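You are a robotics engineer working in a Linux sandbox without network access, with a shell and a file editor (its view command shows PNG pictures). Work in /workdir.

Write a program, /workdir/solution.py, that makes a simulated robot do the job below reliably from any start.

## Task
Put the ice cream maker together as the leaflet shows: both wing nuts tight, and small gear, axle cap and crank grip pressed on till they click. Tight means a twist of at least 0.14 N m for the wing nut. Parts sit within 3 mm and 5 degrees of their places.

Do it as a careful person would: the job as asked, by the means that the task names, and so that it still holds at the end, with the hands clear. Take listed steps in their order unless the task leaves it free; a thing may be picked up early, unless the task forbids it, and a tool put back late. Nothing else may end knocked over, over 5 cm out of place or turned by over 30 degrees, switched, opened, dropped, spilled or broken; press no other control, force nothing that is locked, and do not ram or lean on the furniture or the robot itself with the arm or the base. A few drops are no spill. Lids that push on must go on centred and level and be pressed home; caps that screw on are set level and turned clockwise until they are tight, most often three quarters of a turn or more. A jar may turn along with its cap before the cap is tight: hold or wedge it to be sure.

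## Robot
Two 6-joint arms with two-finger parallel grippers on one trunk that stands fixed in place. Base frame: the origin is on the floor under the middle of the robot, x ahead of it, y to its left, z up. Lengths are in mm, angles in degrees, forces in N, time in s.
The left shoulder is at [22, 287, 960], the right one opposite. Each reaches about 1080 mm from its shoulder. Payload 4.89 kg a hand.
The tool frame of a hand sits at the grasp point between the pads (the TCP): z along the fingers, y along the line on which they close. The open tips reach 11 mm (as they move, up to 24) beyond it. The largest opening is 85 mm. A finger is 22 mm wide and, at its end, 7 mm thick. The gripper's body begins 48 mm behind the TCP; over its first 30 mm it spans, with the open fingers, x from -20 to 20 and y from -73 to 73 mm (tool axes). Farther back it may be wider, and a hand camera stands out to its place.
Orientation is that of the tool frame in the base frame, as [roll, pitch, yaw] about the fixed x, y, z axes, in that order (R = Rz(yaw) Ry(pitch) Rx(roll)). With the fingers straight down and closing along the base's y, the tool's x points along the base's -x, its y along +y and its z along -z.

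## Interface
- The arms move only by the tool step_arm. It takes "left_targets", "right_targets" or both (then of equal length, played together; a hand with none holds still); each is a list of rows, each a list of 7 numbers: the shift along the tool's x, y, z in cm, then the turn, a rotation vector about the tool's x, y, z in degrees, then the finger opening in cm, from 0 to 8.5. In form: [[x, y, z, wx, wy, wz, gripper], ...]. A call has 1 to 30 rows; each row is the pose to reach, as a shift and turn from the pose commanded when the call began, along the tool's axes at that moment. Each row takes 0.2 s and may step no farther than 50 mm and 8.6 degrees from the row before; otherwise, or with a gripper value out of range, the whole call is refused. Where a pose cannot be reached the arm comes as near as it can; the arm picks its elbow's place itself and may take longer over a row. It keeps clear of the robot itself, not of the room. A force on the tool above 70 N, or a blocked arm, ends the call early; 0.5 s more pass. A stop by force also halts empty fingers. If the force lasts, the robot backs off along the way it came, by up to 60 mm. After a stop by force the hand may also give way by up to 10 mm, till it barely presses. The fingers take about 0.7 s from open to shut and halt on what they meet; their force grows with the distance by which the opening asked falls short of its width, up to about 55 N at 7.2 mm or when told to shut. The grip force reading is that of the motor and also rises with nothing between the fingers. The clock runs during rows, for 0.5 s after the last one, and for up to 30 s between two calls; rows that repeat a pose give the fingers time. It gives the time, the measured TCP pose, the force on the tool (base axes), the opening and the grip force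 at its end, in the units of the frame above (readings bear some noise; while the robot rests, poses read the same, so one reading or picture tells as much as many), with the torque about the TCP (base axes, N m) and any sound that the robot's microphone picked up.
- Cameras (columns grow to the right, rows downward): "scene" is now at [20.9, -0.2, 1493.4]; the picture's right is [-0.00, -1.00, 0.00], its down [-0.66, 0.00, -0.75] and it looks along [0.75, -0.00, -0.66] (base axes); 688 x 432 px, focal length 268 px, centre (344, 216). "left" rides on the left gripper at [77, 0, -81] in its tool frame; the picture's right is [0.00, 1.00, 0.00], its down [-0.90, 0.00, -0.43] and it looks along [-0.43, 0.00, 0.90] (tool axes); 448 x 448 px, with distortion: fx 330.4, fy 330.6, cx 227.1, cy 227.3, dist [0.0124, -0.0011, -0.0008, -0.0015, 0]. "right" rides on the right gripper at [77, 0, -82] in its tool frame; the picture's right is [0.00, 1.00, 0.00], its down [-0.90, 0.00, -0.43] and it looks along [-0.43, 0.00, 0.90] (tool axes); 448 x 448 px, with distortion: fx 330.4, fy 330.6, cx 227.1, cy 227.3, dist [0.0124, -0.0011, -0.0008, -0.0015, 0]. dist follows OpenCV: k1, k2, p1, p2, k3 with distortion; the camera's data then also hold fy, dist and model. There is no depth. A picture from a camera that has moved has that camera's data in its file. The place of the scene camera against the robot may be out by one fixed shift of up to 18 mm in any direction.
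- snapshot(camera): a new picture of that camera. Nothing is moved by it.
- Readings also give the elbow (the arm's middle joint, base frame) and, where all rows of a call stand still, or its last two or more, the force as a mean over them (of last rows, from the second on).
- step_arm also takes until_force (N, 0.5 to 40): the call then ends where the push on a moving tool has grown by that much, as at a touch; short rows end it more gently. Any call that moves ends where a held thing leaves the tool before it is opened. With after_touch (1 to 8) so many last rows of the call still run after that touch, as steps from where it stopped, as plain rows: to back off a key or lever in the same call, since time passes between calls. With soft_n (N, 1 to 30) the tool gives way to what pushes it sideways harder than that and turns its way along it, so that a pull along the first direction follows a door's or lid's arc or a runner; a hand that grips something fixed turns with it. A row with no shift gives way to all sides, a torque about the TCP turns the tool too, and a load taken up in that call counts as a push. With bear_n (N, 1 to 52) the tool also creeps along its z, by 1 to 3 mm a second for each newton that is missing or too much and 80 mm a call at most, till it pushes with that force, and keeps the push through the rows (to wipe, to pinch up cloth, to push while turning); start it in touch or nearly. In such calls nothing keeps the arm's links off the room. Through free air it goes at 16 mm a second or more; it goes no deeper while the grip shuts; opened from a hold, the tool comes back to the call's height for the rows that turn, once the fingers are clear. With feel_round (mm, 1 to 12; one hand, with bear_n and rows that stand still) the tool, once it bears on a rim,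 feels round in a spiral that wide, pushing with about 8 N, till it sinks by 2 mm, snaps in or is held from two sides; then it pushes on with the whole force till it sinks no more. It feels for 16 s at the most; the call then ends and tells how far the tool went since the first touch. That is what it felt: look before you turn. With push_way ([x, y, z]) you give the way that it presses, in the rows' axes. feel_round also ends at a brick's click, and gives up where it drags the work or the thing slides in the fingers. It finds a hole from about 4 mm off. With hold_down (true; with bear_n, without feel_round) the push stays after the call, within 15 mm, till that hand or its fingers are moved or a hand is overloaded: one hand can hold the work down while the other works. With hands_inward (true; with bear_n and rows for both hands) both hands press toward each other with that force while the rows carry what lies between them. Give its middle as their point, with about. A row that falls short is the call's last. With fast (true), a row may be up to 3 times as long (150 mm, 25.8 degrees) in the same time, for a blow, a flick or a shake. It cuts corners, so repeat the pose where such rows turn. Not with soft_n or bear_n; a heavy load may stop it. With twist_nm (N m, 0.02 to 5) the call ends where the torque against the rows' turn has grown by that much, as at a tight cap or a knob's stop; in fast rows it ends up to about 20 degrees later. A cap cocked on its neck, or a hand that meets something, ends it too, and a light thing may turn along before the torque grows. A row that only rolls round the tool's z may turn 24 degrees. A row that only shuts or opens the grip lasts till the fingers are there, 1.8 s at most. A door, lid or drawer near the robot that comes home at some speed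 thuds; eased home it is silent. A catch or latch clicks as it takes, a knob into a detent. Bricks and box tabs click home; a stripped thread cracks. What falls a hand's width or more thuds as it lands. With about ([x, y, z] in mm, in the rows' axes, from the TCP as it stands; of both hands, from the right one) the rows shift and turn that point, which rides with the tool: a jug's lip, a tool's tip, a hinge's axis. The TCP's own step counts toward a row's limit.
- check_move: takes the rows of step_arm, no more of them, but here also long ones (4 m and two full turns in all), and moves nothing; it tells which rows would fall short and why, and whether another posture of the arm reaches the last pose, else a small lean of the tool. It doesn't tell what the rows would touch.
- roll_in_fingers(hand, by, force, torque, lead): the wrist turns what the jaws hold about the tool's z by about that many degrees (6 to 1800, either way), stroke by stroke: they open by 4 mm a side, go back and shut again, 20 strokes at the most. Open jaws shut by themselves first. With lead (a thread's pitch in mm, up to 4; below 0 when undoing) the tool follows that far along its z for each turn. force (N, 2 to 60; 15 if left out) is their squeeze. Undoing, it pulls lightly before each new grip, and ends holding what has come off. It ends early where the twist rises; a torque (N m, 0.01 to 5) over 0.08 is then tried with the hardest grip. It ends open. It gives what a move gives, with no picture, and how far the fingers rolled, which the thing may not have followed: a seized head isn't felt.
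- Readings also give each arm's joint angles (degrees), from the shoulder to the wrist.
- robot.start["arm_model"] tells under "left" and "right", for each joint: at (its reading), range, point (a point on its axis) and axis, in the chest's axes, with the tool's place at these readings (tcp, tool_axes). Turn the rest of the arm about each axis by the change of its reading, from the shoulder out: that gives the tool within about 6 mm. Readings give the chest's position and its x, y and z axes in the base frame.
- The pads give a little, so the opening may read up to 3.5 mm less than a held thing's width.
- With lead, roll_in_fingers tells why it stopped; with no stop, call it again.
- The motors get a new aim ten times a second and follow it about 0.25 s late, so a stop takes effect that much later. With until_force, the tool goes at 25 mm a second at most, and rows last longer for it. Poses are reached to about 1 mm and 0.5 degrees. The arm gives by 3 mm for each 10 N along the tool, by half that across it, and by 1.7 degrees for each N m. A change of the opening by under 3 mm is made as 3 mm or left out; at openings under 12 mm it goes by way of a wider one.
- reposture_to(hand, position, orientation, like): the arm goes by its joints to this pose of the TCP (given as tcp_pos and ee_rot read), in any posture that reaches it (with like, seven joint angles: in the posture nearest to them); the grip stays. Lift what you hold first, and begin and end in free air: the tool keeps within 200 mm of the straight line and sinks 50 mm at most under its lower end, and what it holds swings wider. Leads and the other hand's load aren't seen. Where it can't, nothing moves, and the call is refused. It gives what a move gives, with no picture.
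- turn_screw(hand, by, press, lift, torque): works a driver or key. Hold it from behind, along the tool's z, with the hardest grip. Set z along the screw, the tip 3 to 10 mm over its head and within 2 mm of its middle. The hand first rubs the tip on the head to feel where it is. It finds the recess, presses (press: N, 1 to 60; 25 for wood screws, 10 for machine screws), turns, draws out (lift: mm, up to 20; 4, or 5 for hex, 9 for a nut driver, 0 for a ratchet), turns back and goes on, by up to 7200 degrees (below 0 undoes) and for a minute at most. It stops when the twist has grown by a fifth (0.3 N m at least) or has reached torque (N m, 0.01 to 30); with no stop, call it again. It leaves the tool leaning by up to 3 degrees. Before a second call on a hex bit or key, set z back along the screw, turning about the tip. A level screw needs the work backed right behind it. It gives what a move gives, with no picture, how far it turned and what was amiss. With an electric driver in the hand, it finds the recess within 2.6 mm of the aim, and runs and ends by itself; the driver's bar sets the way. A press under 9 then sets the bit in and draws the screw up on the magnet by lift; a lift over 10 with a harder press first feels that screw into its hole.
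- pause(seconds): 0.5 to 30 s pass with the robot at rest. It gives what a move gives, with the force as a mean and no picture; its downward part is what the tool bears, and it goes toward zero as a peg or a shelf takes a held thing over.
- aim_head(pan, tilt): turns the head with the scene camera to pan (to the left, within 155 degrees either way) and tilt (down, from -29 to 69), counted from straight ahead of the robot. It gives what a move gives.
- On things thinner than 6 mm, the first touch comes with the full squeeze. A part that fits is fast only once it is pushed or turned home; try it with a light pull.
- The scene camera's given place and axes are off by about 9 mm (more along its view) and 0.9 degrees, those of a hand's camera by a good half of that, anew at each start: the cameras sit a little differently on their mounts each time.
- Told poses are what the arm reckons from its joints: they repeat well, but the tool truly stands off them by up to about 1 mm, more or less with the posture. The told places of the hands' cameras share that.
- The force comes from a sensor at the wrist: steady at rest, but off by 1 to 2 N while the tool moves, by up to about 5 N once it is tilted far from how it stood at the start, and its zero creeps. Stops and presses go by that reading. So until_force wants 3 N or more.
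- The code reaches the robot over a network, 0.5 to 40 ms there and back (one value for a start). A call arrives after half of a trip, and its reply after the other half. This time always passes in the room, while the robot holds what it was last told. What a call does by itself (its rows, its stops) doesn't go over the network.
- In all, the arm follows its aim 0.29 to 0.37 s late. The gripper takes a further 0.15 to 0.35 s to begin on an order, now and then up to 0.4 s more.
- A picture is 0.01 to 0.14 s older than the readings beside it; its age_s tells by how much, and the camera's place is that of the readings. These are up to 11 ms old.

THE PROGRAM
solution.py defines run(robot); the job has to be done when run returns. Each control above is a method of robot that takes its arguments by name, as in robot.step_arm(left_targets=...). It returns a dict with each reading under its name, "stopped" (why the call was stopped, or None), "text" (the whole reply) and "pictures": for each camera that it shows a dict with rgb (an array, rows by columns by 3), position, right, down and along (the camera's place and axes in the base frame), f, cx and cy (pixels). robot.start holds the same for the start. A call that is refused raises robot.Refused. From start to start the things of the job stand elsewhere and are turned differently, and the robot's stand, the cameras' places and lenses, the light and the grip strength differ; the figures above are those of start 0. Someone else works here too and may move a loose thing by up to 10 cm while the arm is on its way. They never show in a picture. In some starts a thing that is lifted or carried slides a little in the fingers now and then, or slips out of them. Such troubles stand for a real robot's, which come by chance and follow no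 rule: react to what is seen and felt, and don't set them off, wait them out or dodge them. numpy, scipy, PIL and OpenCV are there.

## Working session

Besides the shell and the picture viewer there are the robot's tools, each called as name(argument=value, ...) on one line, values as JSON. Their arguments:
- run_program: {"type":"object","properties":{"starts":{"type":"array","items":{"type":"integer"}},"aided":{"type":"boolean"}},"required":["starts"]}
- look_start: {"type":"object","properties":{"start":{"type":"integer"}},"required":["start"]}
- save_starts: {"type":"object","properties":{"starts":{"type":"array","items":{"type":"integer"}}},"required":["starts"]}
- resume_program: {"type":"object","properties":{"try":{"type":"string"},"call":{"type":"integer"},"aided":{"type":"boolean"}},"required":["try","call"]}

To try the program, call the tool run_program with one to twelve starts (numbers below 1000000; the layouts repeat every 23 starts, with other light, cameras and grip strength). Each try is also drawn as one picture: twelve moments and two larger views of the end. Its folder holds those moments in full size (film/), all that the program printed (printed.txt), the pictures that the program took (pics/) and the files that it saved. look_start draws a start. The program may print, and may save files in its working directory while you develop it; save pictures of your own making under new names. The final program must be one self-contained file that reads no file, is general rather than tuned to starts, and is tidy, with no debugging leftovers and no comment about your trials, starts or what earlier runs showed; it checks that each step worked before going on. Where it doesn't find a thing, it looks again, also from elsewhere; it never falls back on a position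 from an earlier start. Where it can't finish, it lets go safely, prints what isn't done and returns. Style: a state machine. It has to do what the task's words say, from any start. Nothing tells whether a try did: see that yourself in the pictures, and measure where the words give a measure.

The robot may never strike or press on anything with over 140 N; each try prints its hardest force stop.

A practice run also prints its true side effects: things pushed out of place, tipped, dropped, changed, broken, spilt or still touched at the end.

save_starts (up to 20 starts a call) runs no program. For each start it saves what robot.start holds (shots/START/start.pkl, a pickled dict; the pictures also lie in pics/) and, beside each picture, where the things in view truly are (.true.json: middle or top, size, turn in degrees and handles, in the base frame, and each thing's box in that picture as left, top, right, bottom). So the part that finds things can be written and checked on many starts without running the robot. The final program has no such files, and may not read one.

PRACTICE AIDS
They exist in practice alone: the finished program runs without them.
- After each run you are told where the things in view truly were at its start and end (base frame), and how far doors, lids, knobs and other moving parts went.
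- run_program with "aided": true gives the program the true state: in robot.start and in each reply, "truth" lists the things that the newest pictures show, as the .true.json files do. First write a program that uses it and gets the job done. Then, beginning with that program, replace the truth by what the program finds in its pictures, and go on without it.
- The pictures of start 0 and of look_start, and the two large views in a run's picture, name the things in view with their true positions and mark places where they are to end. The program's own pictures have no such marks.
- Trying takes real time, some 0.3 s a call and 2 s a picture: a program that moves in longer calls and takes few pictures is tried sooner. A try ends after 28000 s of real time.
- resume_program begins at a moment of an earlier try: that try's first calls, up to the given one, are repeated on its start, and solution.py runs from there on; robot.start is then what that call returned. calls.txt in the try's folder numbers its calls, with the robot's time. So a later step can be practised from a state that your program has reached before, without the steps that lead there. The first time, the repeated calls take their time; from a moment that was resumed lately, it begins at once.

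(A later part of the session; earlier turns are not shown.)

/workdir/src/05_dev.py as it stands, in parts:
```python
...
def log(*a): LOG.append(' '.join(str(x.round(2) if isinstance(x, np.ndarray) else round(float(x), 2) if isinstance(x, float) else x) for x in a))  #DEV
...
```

```bash
cd /workdir && cat > dev/lg.sh <<'E'
#!/bin/bash
# lg.sh RUN FROM TO [width]: part of a log, compact
f=$(ls -d /workdir/runs/$1* | tail -1)/log.txt
awk "/$2/{p=1} p{print} p&&/$3/{exit}" $f | sed -e 's/; ice cream maker tub.*//' -e 's/ hand): the force on the tool changed.*/ TOUCH/' -e 's/in row \([0-9]*\) (\(left\|right\)/r\1/' -e 's/, /,/g' -e "s/'//g" -e 's/\.0\b//g' -e 's/until_force: /uf/' -e 's/  */ /g' | cut -c1-${4:-170}
E
chmod +x dev/lg.sh; dev/lg.sh 021_start97 '== look dasher' '== seek'; echo; dev/lg.sh 021_start101 '== look dasher' 'XXX' | head -70
```

```text
== look dasher call 59 time 115.4
 . 60 [118.1] l n7 p[671.8,144.8,967] F[0.1,-0.2,-0.7] T[0.03,-0.03,-0.01] w84.9 
 . 62 [121.5] l n13 p[692,72.3,968.1] F[-0.2,-0.3,-0.7] T[0.04,-0.03,0.01] w84.9 
look 0.85 [725.1 120.2 759.5] tilt 0.2 yaw -0.1 #8
 truth dasher [725,120,820] yaw -90 tilt 0 z [759,880]
== plan dasher call 63 time 121.5
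plan [725. 120.1 820. ] tilt 0.2 yaw -0.1 roll 0 1.11 left w 9.6 lean 24.08 to None
== pick dasher call 63 time 121.5
 . 64 [128.7] l n21 p[733.1,89.7,939.8] F[-0.4,0.3,-1] T[-0.03,-0.04,0.06] w20.7 
ready 0.53 of 0.64 [0.8 0.7 0. ] tilt 0.3 yaw -0.1 #9
 truth dasher [725,120,820] yaw -90 tilt 0 z [759,880]
 . 66 [132] l n13 {uf4.5} p[726.4,112.1,885.8] F[-0.5,-0.1,-0.8] T[0.01,-0.05,0.05] w20.7 
 . 67 [133] l n2 p[726.1,113.2,884.9] F[-0.3,-0.2,-1.1] T[0.05,-0.01,0.06] w20.7 
 . 68 [134] l n2 p[726.3,112,884.8] F[-1.1,-0.6,-1.2] T[0.1,-0.1,0] w20.7 
 . 69 [135.6] l n2 p[726.3,112,884.8] F[-1,-0.3,-1.4] T[0.09,-0.11,0] w9.9 
 . 70 [137] l n4 {uf15} p[726.3,112.4,898.3] F[-1,-0.2,-1.9] T[0.05,-0.11,-0.01] w9.9 
== line_up dasher call 70 time 137
 . 71 [139.1] l n6 p[726.8,112.2,1048.9] F[-0.4,-0.1,-1.9] T[0.04,-0.03,0.02] w9.9 
 . 72 [143.4] l n19 p[808.5,-3.3,1026.9] F[-0.2,0.2,-0.9] T[-0.03,-0.05,-0.02] w9.9 
 . 73 [145.8] l n9 p[838,-43.2,1041.6] F[-0.2,0.2,-1.5] T[-0.04,-0.08,-0.06] w9.9 
held 0.28 slip [ 0.2 0.29 -0. ] moved [-0.23 -0.26 -0.03] [-0.39 0.04 0.26] [839.6 -50.8 916.3] tilt 0.1 yaw -0.7 #10
 truth dasher [840,-51,976] yaw 90 tilt 0 z [916,1037]
machine 0.58 [839.8 -50. 759. ] tilt 0 yaw 0.1 #11
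== insert dasher call 74 time 145.8
 . 75 [147] l n1 p[836.9,-43.3,1041.6] F[-0.1,0,-0.8] T[0,-0.06,-0.06] w9.9 
 . 76 [150.4] l n14 {uf5} p[836.8,-43.4,981.5] F[-0.1,-0.4,-0.2] T[0.1,-0.04,-0.04] w9.9 
held 0.32 slip [-2.99 -0.47 0. ] moved [-0.11 2.07 6.52] [ -0.67 -16.36 -0.42] [828.2 -19.7 867.1] tilt 16.4 yaw 1.4 #12
 truth dasher [839,-51,916] yaw 91 tilt 0 z [856,977]
machine 0.54 [839.8 -50.2 759. ] tilt 0 yaw 0.2 #13
 base can 0.46 [-0.6 0. 11.8] tilt 0.1 yaw 89.4 #14
 . 78 [152.1] l n4 p[837.3,-42.1,969.3] F[0.5,0.2,-0.6] T[0.06,-0.02,-0.14] w9.9 
 . 79 [153.1] l n2 p[837.1,-42,968] F[0.4,0.7,-0.6] T[-0.01,-0.02,-0.15] w9.9 
 . 80 [154.1] l n2 p[835.9,-42.9,968.8] F[0.4,1.1,-0.8] T[0.16,-0.08,-0.07] w9.9 
 . 81 [155.9] l n29 {uf4} p[835.5,-42.7,959.9] F[0.1,0.4,-0.2] T[0.04,-0.11,-0.06] w9.9 r7 TOUCH
peck 0 foot [-1.69 -0.53 83.99] gate 90
 . 82 [157.1] l n25 {uf6} p[836,-42.5,959.8] F[0.1,0.6,0.7] T[-0.01,-0.04,-0.1] w9.9 r3 TOUCH
 . 83 [158.4] l n25 {uf9} p[835.6,-42.7,959.7] F[0.5,0.6,0.8] T[0.03,-0.04,-0.12] w9.9 r4 TOUCH
 . 84 [159.3] l n1 p[837.8,-42.8,959.8] F[0,0,1.3] T[-0.04,0.03,-0.16] w9.9 
 . 85 [160.2] l n13 {uf5} p[837,-42,959.2] F[0.5,0,0.6] T[0.06,-0.07,-0.07] w9.9 r2 TOUCH
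 . 86 [161.3] l n13 {uf8} p[836.9,-42.4,959.3] F[0,1.4,1.6] T[0.03,-0.13,-0.05] w9.9 r3 TOUCH
!! TROUBLE Trouble(the part met something on its way down)
== recover dasher call 86 time 161.3
 . 87 [163.7] l n9 {uf15} p[837.3,-43.4,994.2] F[0.1,-0.4,-1.2] T[0.04,-0.08,-0.09] w9.9 
== set_down dasher call 87 time 163.7
 . 88 [164.9] l n2 p[837.4,-43.3,1034.5] F[-0.2,0.4,-1.2] T[-0.05,-0.1,-0.08] w9.9 
 . 89 [166.7] l n6 p[722.9,128.2,987.6] F[0.1,-0.1,-0.8] T[0.03,-0.07,-0.09] w9.9 
 . 90 [168.5] l n6 p[723.3,127.9,898.5] F[3.2,-0.2,-0.7] T[0.02,-0.29,-0.02] w9.9 
 . 91 [170.6] l n12 {uf4} p[723.4,128.3,887.8] F[3.2,-0.2,-0.1] T[0.13,-0.42,0.09] w9.9 r8 TOUCH
 . 92 [172.3] l n7 {uf7} p[724.2,127.8,880.5] F[4.6,-0.7,-0.3] T[0.11,-0.46,0.1] w9.9 r6 TOUCH
set down [727.8 120.7 763.6] tilt 0.7 yaw -0.1
 . 93 [174.1] l n2 p[724.6,127.8,880.5] F[-0.1,-0.3,-0.2] T[0.04,-0.1,-0.06] w20.5 
 . 94 [175.7] l n5 p[711.6,164.8,926.3] F[0.2,-0.3,-0.1] T[0.04,-0.06,-0.1] w20.7 
== choose dasher call 94 time 175.7
== look dasher call 94 time 175.7
 . 95 [178.3] l n9 p[710.1,63.5,988] F[-0.5,-0.9,-1.4] T[0.14,-0.08,0.01] w85.1 
 . 96 [179.5] l n3 p[710.3,63.9,967.1] F[0.1,-0.7,-0.6] T[0.09,0,0.04] w85.1 
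 . 98 [182.8] l n13 p[666.6,124.4,967.3] F[0,-1,0.2] T[0.16,-0.01,0.02] w85.1 
look 0.36 [724.9 87.5 757.4] tilt 7.2 yaw 0.4 #15
 truth dasher [712,63,787] yaw 93 tilt 91 z [761,814]
!! TROUBLE Trouble(the part is not where it was)
== recover dasher call 99 time 182.8
 . 100 [186.6] l n5 {uf15} p[660.4,124.6,1007.5] F[0.2,-0.3,-0.9] T[0.04,-0.02,-0.02] w85.1 
== choose dasher call 100 time 186.6
== seek dasher call 100 time 186.6

== look dasher call 75 time 144.6
 . 76 [147.4] l n7 p[673.3,144,966.9] F[0.2,0,-0.1] T[0.01,0.02,0.03] w85.2 
 . 78 [150.8] l n13 p[692.6,71.3,967.4] F[0.2,0.5,0.1] T[-0.07,0.04,0] w85.2 
look 0.87 [725.7 120.9 759.8] tilt 0.7 yaw 0.4 #10
 truth dasher [725,120,820] yaw -90 tilt 0 z [759,880]
== plan dasher call 79 time 150.8
plan [725.4 120.2 820.3] tilt 0.7 yaw 0.4 roll 0 1.11 left w 9.6 lean 24.57 to None
== pick dasher call 79 time 150.8
 . 80 [157.8] l n20 p[732.9,88.6,939.6] F[0.6,0.2,0.8] T[-0.08,0.08,-0.02] w21.2 
ready 0.67 of 0.66 [0.7 1.2 0. ] tilt 0.5 yaw -0.3 #11
 truth dasher [725,120,820] yaw -90 tilt 0 z [759,880]
 . 82 [161.2] l n13 {uf4.5} p[726.8,112.6,885.6] F[0.9,0.3,0.9] T[-0.1,0.11,0.02] w21.2 
 . 83 [162.7] l n2 p[726.8,112.6,885.6] F[0.8,0.2,0.9] T[-0.09,0.1,0.01] w10 
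 . 84 [164.1] l n4 {uf15} p[727,112.4,898.8] F[0.8,0.2,-0.2] T[-0.07,0.13,-0.01] w10 
== line_up dasher call 84 time 164.1
 . 85 [166.3] l n6 p[727,112.4,1048.9] F[0.8,0.6,-0.5] T[-0.09,0.11,0] w10 
 . 86 [170.7] l n19 p[809.7,-3.3,1029] F[-0.2,0.3,-0.6] T[-0.07,-0.02,0.01] w10 
 . 87 [173.2] l n9 p[838.8,-44,1043.3] F[0.1,0.4,-0.9] T[-0.09,0,0.04] w10 
held 0.24 slip [ 0.21 -0.13 -0. ] moved [ 0.18 -0.17 -0.04] [-0.02 0.42 -0.08] [840.6 -51.2 917.4] tilt 0.3 yaw -0.1 #12
 truth dasher [841,-51,977] yaw 90 tilt 0 z [916,1038]
machine 0.56 [840.7 -50.7 759. ] tilt 0 yaw 0 #13
== insert dasher call 88 time 173.2
 . 89 [174.3] l n1 p[838.8,-43.9,1043.2] F[0.1,0.6,-1] T[-0.11,-0.01,0.03] w10 
 . 90 [177.8] l n14 {uf5} p[837.3,-44.5,982] F[0.2,0.5,-0.1] T[-0.05,0.01,0.03] w10 
held 0.33 slip [-2.02 -0.02 -0. ] moved [-0.28 1.15 4.65] [ -0.19 -16.06 0.19] [830.8 -20.3 865.2] tilt 16.3 yaw 0.2 #14
 truth dasher [839,-51,916] yaw 90 tilt 1 z [855,977]
machine 0.5 [840.5 -50.7 759.1] tilt 0 yaw -0.1 #15
 base can 0.44 [-0.4 0.4 11.9] tilt 0.3 yaw 89.8 #16
 . 92 [179.5] l n4 p[838.1,-42.4,971] F[-0.3,-0.1,-1.1] T[-0.05,-0.07,0.1] w10 
 . 93 [181.5] l n29 {uf4} p[837.8,-41.9,960.7] F[-0.1,0.9,0.3] T[-0.08,-0.02,0.04] w10 r7 TOUCH
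peck 0 foot [ 0.27 0.35 82.5 ] gate 90
 . 94 [182.7] l n24 {uf6} p[837.6,-41.4,960.4] F[0.2,1.2,0.6] T[-0.13,-0.04,0.04] w10 r4 TOUCH
 . 95 [184.2] l n24 {uf9} p[837.9,-41.2,960.1] F[-0.2,1.7,0.8] T[0.02,-0.05,0.08] w10 r4 TOUCH
 . 96 [185] l n1 p[838.3,-42.5,961] F[-0.1,2,1.7] T[-0.09,-0.1,0.06] w10 
 . 97 [186.1] l n13 {uf5} p[838.2,-42.4,960.8] F[0.3,0.8,0.7] T[-0.11,-0.1,0.05] w10 r3 TOUCH
 . 98 [187.2] l n13 {uf8} p[838.5,-42.6,960.8] F[-0.1,2.5,1.2] T[-0.08,-0.11,0.08] w10 r3 TOUCH
!! TROUBLE Trouble(the part met something on its way down)
== recover dasher call 98 time 187.2
 . 99 [189.7] l n9 {uf15} p[837.7,-43,995.3] F[0.2,0,-1] T[-0.06,-0.01,0.03] w10 
== set_down dasher call 99 time 189.7
 . 100 [190.9] l n2 p[838,-43,1034.9] F[0.2,0.3,-1.3] T[-0.11,-0.03,0.02] w10 
 . 101 [192.9] l n6 p[722.4,127.8,991] F[0.1,0.5,-0.8] T[-0.1,-0.04,0.03] w10 
 . 102 [194.8] l n6 p[723.2,130.9,917.1] F[-3.7,7.5,32.6] T[-0.47,0.09,-0.05] w10 
!! TROUBLE Trouble(the way was blocked: None)
== recover dasher call 102 time 194.8
 . 103 [197.3] l n9 {uf15} p[722.7,127.4,935.9] F[-0.1,0.4,-1.4] T[-0.12,-0.06,0.03] w10 
== set_down dasher call 103 time 197.3
 . 104 [198.4] l n2 p[722.8,127.2,941.1] F[0,0.2,-1.3] T[-0.09,-0.04,0.04] w10 
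 . 105 [199.9] l n4 p[723.5,128.2,901.5] F[2.8,0.1,-1] T[-0.07,-0.3,0.16] w10 
 . 106 [201.8] l n12 {uf4} p[723.9,128.5,891.7] F[3.6,0,-1.5] T[-0.13,-0.38,0.16] w10 r7 TOUCH
 . 107 [203.9] l n8 {uf7} p[724,128.5,881] F[2.5,0.1,0.3] T[-0.03,-0.22,0.11] w10 r8 TOUCH
set down [728.5 122. 761.8] tilt 1.3 yaw 0.7
 . 108 [205.4] l n2 p[723.3,128.4,881] F[0,0.2,0.1] T[-0.06,-0.02,0.04] w20.8 
 . 109 [207.2] l n6 p[712.8,165.2,927.4] F[-0.1,0.1,-0.7] T[-0.12,-0.07,0.04] w20.8 
== choose dasher call 109 time 207.2
== look dasher call 109 time 207.2
 . 110 [210] l n9 p[710.1,63,987.8] F[0.5,0.2,-0.1] T[-0.02,0.08,0] w85.2 
 . 111 [211.2] l n3 p[711.4,64.3,967.6] F[0.1,0.3,0.6] T[-0.06,0.03,0.03] w85.2 
 . 113 [214.6] l n13 p[667.2,124.7,966.9] F[0.1,-0.3,0.4] T[0.04,-0.01,0.02] w85.2 
look 0.26 [701.3 90.8 759. ] tilt 0 yaw 29.1 #17
 truth dasher [720,60,764] yaw 24 tilt 90 z [757,771]
!! TROUBLE Trouble(the part is not where it was)
== recover dasher call 114 time 214.6
 . 115 [218.8] l n5 {uf15} p[661.2,125.2,1006.8] F[0.2,0.3,0.2] T[-0.04,-0.01,0] w85.2 
== withdraw dasher call 115 time 218.8
 . 116 [221.5] l n10 p[560,419.7,1029.6] F[0.2,0.1,-0.1] T[-0.01,0.02,-0.02] w85.2 
== report dasher call 116 time 221.5
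```

```bash
cd /workdir && dev/lg.sh 021_start101 '== look cream' '== look dasher'; echo; dev/lg.sh 021_start94 '== look gear bridge' 'XXX' 200
```

```text
== look cream can call 30 time 40.2
 . 31 [72.3] r n7 p[560.2,-420.2,1030.1] F[0.2,0,0.7] T[0.02,0.02,-0.03] w85.2 
 . 32 [75.3] l n11 p[766.9,128.8,935.6] F[0.1,0.5,0.3] T[-0.07,0.01,0.01] w85.2 
 . 34 [78.6] l n13 p[784.4,64.6,935.4] F[0.8,0.5,0] T[-0.07,0.1,0] w85.2 
look 0.75 [812.3 107.6 759. ] tilt 0.1 yaw 1.2 #0
 truth cream can [812,108,798] yaw -102 tilt 0 z [759,837]
== plan cream can call 35 time 78.6
plan [812.2 107.6 798.1] tilt 0.1 yaw 1.2 roll 0 0.78 left w 4.5 lean 15.91 to None
== pick cream can call 35 time 78.6
 . 36 [81.2] l n8 p[813.5,153.1,906.2] F[0.7,0.3,-0.2] T[-0.05,0.13,0] w14.8 
ready 0.53 of 0.54 [ 0.1 -0.2 0.1] tilt 0.6 yaw 0 #1
 truth cream can [812,108,798] yaw -102 tilt 0 z [759,837]
 . 38 [82.4] l n2 p[814.6,153.8,905.1] F[0.9,0.3,0] T[-0.06,0.14,0] w14.8 
 . 39 [85.7] l n13 {uf4.5} p[799.7,147,848.5] F[0.7,0.8,0.1] T[-0.12,0.11,0] w14.8 
 . 40 [87.2] l n2 p[799.7,147,848.5] F[0.5,0.5,0.2] T[-0.08,0.08,0] w0 
!! TROUBLE Trouble(the part is not in the hand)
== recover cream can call 40 time 87.2
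 . 41 [88.6] l n2 p[799.7,147,848.5] F[0.7,0.8,0.2] T[-0.11,0.1,0] w15.9 
 . 42 [91.1] l n5 {uf15} p[809.4,152.2,886.7] F[0.8,0.4,-0.7] T[-0.09,0.15,-0.02] w15.9 
== choose cream can call 42 time 91.1
== seek cream can call 42 time 91.1
 . 43 [92.9] l n5 p[750.7,128.8,980] F[0.6,0.3,-0.1] T[-0.04,0.09,0] w84.8 
 . 45 [97.3] l n18 p[821.9,189.3,979.3] F[0.3,0,-0.3] T[-0.01,0.04,0.01] w84.8 
 . 46 [98.6] l n3 p[825.5,192.6,979.5] F[0.1,-0.1,0.1] T[0,0.02,0] w84.8 
 . 48 [101.4] l n10 p[771.5,316.5,906.8] F[0.4,0.4,-0.4] T[-0.09,0.02,0.02] w84.8 
found can 0.78 [828.9 197. 798.2] tilt 0.1 yaw -2.7 roll 0
== look cream can call 49 time 101.4
 . 50 [103.8] l n6 p[834.3,247.9,935.8] F[0.3,0.6,-0.2] T[-0.08,0.04,0.02] w84.8 
 . 52 [107.2] l n13 p[779.9,212.1,935.9] F[0.4,0.4,0.2] T[-0.05,0.04,0.02] w84.8 
look 0.76 [829. 197.1 759.1] tilt 0.1 yaw 2.7 #2
 truth cream can [828,197,798] yaw -103 tilt 0 z [759,837]
== plan cream can call 53 time 107.2
plan [828.9 197.2 798.2] tilt 0.1 yaw 2.7 roll 0 0.78 left w 4.5 lean 15.97 to None
== pick cream can call 53 time 107.2
 . 54 [110.1] l n9 p[830,242.1,905.6] F[0.7,0.1,-0.1] T[-0.03,0.11,-0.01] w15.2 
ready 0.54 of 0.57 [-0.1 -0.2 0. ] tilt 0.3 yaw -0 #3
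 truth cream can [828,197,798] yaw -103 tilt 0 z [759,837]
 . 56 [111.3] l n2 p[831.2,243.3,905.7] F[0.9,0.1,-0.1] T[-0.03,0.16,-0.01] w15.2 
 . 57 [114.5] l n13 {uf4.5} p[816.4,235.4,848.7] F[0.9,0.5,0.2] T[-0.05,0.15,0.01] w15.2 
 . 58 [115.6] l n2 p[815.5,235.8,848.7] F[0.7,0.4,0.1] T[-0.06,0.11,-0.01] w15.2 
 . 59 [117] l n2 p[815.5,235.9,848.7] F[0.7,0.5,-0.2] T[0.01,0.17,-0.01] w4.4 
 . 60 [118.5] l n4 {uf15} p[816.6,235.8,862.2] F[0.7,0.1,-1.6] T[0.01,0.13,-0.05] w4.4 
== line_up cream can call 60 time 118.5
 . 61 [119.6] l n1 p[815.8,236.2,881.7] F[1.1,0.4,-1.2] T[-0.03,0.19,-0.03] w4.4 
 . 62 [122.5] l n11 p[782.9,-35.6,1127.6] F[0.4,0,-1.5] T[-0.01,0.11,-0.02] w4.4 
 . 63 [124.5] l n7 p[801.5,-48.1,1007.6] F[0.4,0.3,-1.3] T[-0.05,0.1,0.01] w4.4 
held 0.39 slip [ 1.9 0.14 -0.01] moved [-0.13 -0.72 -3.83] [ 0.81 -0.51 1.29] [843.6 -51.7 914.9] tilt 1.4 yaw 89.1 #4
 truth cream can [842,-53,957] yaw -38 tilt 0 z [918,996]
machine 0.49 [840.1 -51. 759. ] tilt 0 yaw -0.3 #5
== insert cream can call 64 time 124.5
 . 65 [125.7] l n1 p[800.1,-46.3,1008.3] F[0.4,-0.1,-1.3] T[0,0.1,0.01] w4.4 
 . 66 [131.8] l n27 {uf5} p[799.9,-47.8,880] F[0.2,0,-1] T[0.02,0.06,0.02] w4.4 
held 0.29 slip [ 0.13 0.28 -0. ] moved [-0.28 -0.13 -0.03] [-0.05 0.06 0.19] [839.9 -52.3 786.5] tilt 0.2 yaw 89.5 #6
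 truth cream can [839,-53,829] yaw -38 tilt 1 z [789,869]
machine 0.34 [840.3 -50.7 759.1] tilt 0 yaw -0.5 #7
 . 68 [133.1] l n2 p[800.7,-46.8,875.6] F[0,0.2,-1.3] T[-0.05,0.05,0.02] w4.4 
 . 69 [135.2] l n7 {uf4} p[800.3,-45.9,862.7] F[0.4,-0.1,-1.2] T[0,0.11,0.02] w4.4 
peck 0 foot [-0.13 0.35 10.03] gate 20
seated [-0.13 0.35 10.03] of 12
 . 70 [136.6] l n2 p[800.3,-45.9,862.7] F[0.4,0.1,-0.4] T[-0.05,0.05,0.02] w15.9 
 . 71 [138.3] l n5 p[801.4,-29.1,920.6] F[0.5,-0.2,-0.7] T[-0.01,0.07,0.01] w15.9 
== check cream can call 71 time 138.3
 . 72 [141.6] l n12 p[771,-88.9,934.4] F[-0.2,0.1,0.3] T[-0.01,-0.05,0] w85.2 
 . 74 [144.6] l n11 p[771.8,-9,933.9] F[-0.2,0,0.1] T[0,-0.07,0.04] w85.2 
machine 0.52 [840.6 -50.2 759.3] tilt 0 yaw 0.1 #8
check 0.72 off [-0.7 0.43 -0.15] tilt 0.31 yaw 89.86 #9
 truth cream can [840,-50,810] yaw -37 tilt 0 z [771,849]
== choose cream can call 75 time 144.6
== look dasher call 75 time 144.6

== look gear bridge call 174 time 318.8
 . 175 [321.8] r n8 p[855,-388.7,972.5] F[0.3,0.3,0.3] T[-0.08,0.04,-0.01] w85.2 
 . 177 [325.2] r n13 p[883.8,-284,972.1] F[0.8,-0.8,0.2] T[0.11,0.09,0] w85.2 
look 0.87 [ 951. -347.5 766.6] tilt 4.8 yaw -166.8 #44
 truth gear bridge [931,-355,786] yaw 103 tilt 5 z [759,814]
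== plan gear bridge call 178 time 325.2
plan [ 931. -353.7 786.7] tilt 4.8 yaw -166.8 roll 2 1.23 right w 9.4 lean 28.28 to None
== pick gear bridge call 178 time 325.2
 . 179 [332.9] r n18 p[900.4,-322.7,872.4] F[0.5,-0.4,1.2] T[0.15,0.06,-0.02] w20 
 . 180 [334.3] r n4 p[901.4,-326.2,862.1] F[0.5,-0.7,1.1] T[0.19,0.06,-0.02] w20 
ready 0.58 of 0.59 [-0.4 0.3 -0.1] tilt 0.3 yaw -0.2 #45
 truth gear bridge [931,-355,786] yaw 103 tilt 5 z [759,814]
 . 182 [337.7] r n13 {uf4.5} p[898,-354.8,809.3] F[0.1,-0.4,1.3] T[0.16,0.02,0] w20 
 . 183 [339.4] r n2 p[898.2,-354.6,809.5] F[0.4,-0.7,1.9] T[0.16,0.01,-0.04] w10 
 . 184 [340.8] r n4 {uf15} p[898.7,-354.8,823.4] F[-0.2,-0.6,-0.8] T[0.16,0.04,0] w10 
== line_up gear bridge call 184 time 340.8
 . 185 [342] r n1 p[898.3,-355.1,842.7] F[0.2,-0.8,-0.8] T[0.17,0.09,-0.03] w10 
 . 186 [343.7] r n18 p[913.3,-303.6,879.8] F[0.5,-0.7,0.8] T[0.14,0.05,-0.03] w0 r7 hand): the held thing left the tool; the commanded pose is now the measured one 
!! TROUBLE Trouble(the way was blocked: stopped r7 hand): the held thing left the tool; the commanded pose is now the measured one)
== recover gear bridge call 186 time 343.7
 . 187 [345.4] r n2 p[913.2,-303.8,879.8] F[0.1,-0.7,0.6] T[0.13,0,-0.01] w20 
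 . 188 [347.8] r n6 {uf15} p[913.7,-292.7,918] F[0.3,-0.8,0.3] T[0.13,0.02,-0.01] w20 
== choose gear bridge call 188 time 347.8
== seek gear bridge call 188 time 347.8
 . 189 [349.7] r n5 p[866.8,-328.5,980.5] F[0.1,0.2,0.9] T[-0.03,0.02,-0.01] w84.8 
 . 191 [353.7] r n16 p[884.5,-210.5,964.1] F[1.1,-0.5,0.6] T[0.09,0.14,-0.01] w84.8 
 . 193 [356.6] r n11 p[744.2,-268,906.3] F[1.2,-1.2,0.1] T[0.13,0.13,0.08] w84.8 
found bridge 0.86 [ 967.8 -332.3 784.5] tilt 14.4 yaw 168.5 roll 14
== look gear bridge call 194 time 356.6
 . 195 [373.8] r n6 p[886.6,-311.2,970.2] F[0.5,-0.1,0.1] T[0,0.05,0.01] w84.8 
 . 197 [377.2] r n13 p[932.4,-409.2,970.3] F[0.6,0.6,0.6] T[-0.13,0.09,0.01] w84.8 
look 0.9 [ 983.4 -336.6 760.7] tilt 14.5 yaw 168.4 #46
 truth gear bridge [967,-333,785] yaw 79 tilt 14 z [750,820]
== plan gear bridge call 198 time 377.2
plan [ 967.8 -332.4 784.9] tilt 14.5 yaw 168.4 roll 14 7.25 right w 9.4 lean 28.92 to [915.7 178.2 759. ] tilt 0 yaw 150
== pick gear bridge call 198 time 377.2
 . 199 [385.6] r n8 p[911.1,-352.5,867] F[0.4,-0.1,0.4] T[-0.05,0.02,0.04] w20.8 
ready 0.6 of 0.61 [-0. 0. 0.1] tilt 0.1 yaw -0.2 #47
 truth gear bridge [967,-333,785] yaw 79 tilt 14 z [750,820]
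 . 201 [389] r n13 {uf4.5} p[931.2,-330.9,815] F[0,0.1,0.6] T[-0.1,-0.02,0] w20.8 
 . 202 [390.5] r n2 p[931.3,-330.9,815.1] F[0.1,-0.2,0.6] T[-0.14,0,-0.02] w10 
 . 203 [391.9] r n4 {uf15} p[931.1,-330.8,828.8] F[0.4,0,-1.9] T[-0.02,0.06,0.03] w10 
== set_down gear bridge call 203 time 391.9
 . 204 [393.5] r n3 p[930.4,-330.6,894.3] F[0.4,0.4,-1.5] T[-0.1,0.08,0.01] w10 
 . 205 [397] r n14 p[856.5,203.8,970.9] F[0.3,-0.9,-1.7] T[0.1,0.04,0.09] w10 
 . 206 [399.2] r n8 p[857.2,203.8,821.3] F[0.6,-0.4,-1.4] T[0.03,0.1,0.09] w10 
 . 207 [402.1] r n12 {uf4} p[856.3,204.1,798.8] F[0.4,0.1,1.2] T[-0.07,0.05,0.06] w10 r12 TOUCH
set down [915.1 177.8 759.1] tilt 0.1 yaw 149.7
 . 208 [403.6] r n2 p[856.3,204.1,798.8] F[0.1,-0.6,0.5] T[0,0.01,0.08] w21.2 
 . 209 [405.2] r n5 p[818.6,193.9,844.5] F[0.5,-0.9,-0.3] T[0.07,-0.01,0.11] w21.2 
== choose gear bridge call 209 time 405.2
== look gear bridge call 209 time 405.2
 . 210 [409.9] r n19 p[560.1,-419.7,1050.4] F[0.5,0.1,0.6] T[-0.03,0.06,0] w21.2 
 . 211 [411.2] r n3 p[560.1,-419.5,1029.7] F[0.2,-0.4,0.7] T[0.05,0.02,0.01] w21.2 
 . 212 [413.9] l n10 p[814.5,212.2,967.3] F[-0.8,1.6,0.4] T[-0.21,-0.1,-0.02] w85.2 
 . 214 [417.3] l n13 p[859.8,111.8,967.7] F[-0.3,1.9,0.3] T[-0.26,-0.03,-0.02] w85.2 
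look 0.91 [915.8 178.1 759. ] tilt 0.1 yaw 150.8 #48
 truth gear bridge [897,189,778] yaw 61 tilt 0 z [759,798]
== plan gear bridge call 215 time 417.3
plan [897. 188.6 778.5] tilt 0.1 yaw 150.8 roll 0 3.36 left w 9.4 lean 48.06 to None
== pick gear bridge call 215 time 417.3
 . 216 [424] l n18 p[854.9,145.6,859.6] F[-0.8,-1.7,-1.2] T[0.33,-0.12,-0.01] w20.8 
 . 217 [426.3] l n8 p[851.4,150.4,836.4] F[-0.3,-1.7,-2] T[0.4,-0.06,0.07] w20.8 
ready 0.59 of 0.63 [ 0.3 0.2 -0.1] tilt 0.4 yaw -0.1 #49
 truth gear bridge [897,189,778] yaw 61 tilt 0 z [759,798]
 . 219 [429.9] l n14 {uf4.5} p[862.9,194.6,797.1] F[-1,-2.2,-2] T[0.45,-0.13,0] w20.8 
 . 220 [431.3] l n2 p[863,194.6,797.1] F[-1,-2.1,-1.9] T[0.46,-0.12,0.04] w10 
 . 221 [432.8] l n4 {uf15} p[862.9,194.8,810.7] F[-0.5,-1.5,-3.5] T[0.41,-0.02,0.01] w10 
== line_up gear bridge call 221 time 432.8
 . 222 [434.5] l n3 p[863,194.7,876.2] F[-0.9,-1.1,-4.7] T[0.49,-0.1,-0.03] w10 
 . 223 [439.1] l n19 p[909.5,42.9,950.1] F[-0.6,1.6,-0.5] T[-0.26,-0.04,-0.05] w10 
 . 224 [440.5] l n15 p[914.9,7.8,993.5] F[-0.6,1.7,1.3] T[-0.16,-0.05,-0.03] w0 r5 hand): the held thing left the tool; the commanded pose is now the measured one [heard: thud]
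!! TROUBLE Trouble(the way was blocked: stopped r5 hand): the held thing left the tool; the commanded pose is now the measured one)
== recover gear bridge call 224 time 440.5
 . 225 [442] l n2 p[914.7,7.6,993.6] F[-0.7,1.6,0.6] T[-0.17,-0.08,-0.02] w20 
== withdraw gear bridge call 225 time 442
 . 226 [445.9] l n16 p[559.6,419.8,1030.4] F[0.2,0.8,0.1] T[-0.11,0.04,-0.01] w20 
== report gear bridge call 226 time 445.9
```

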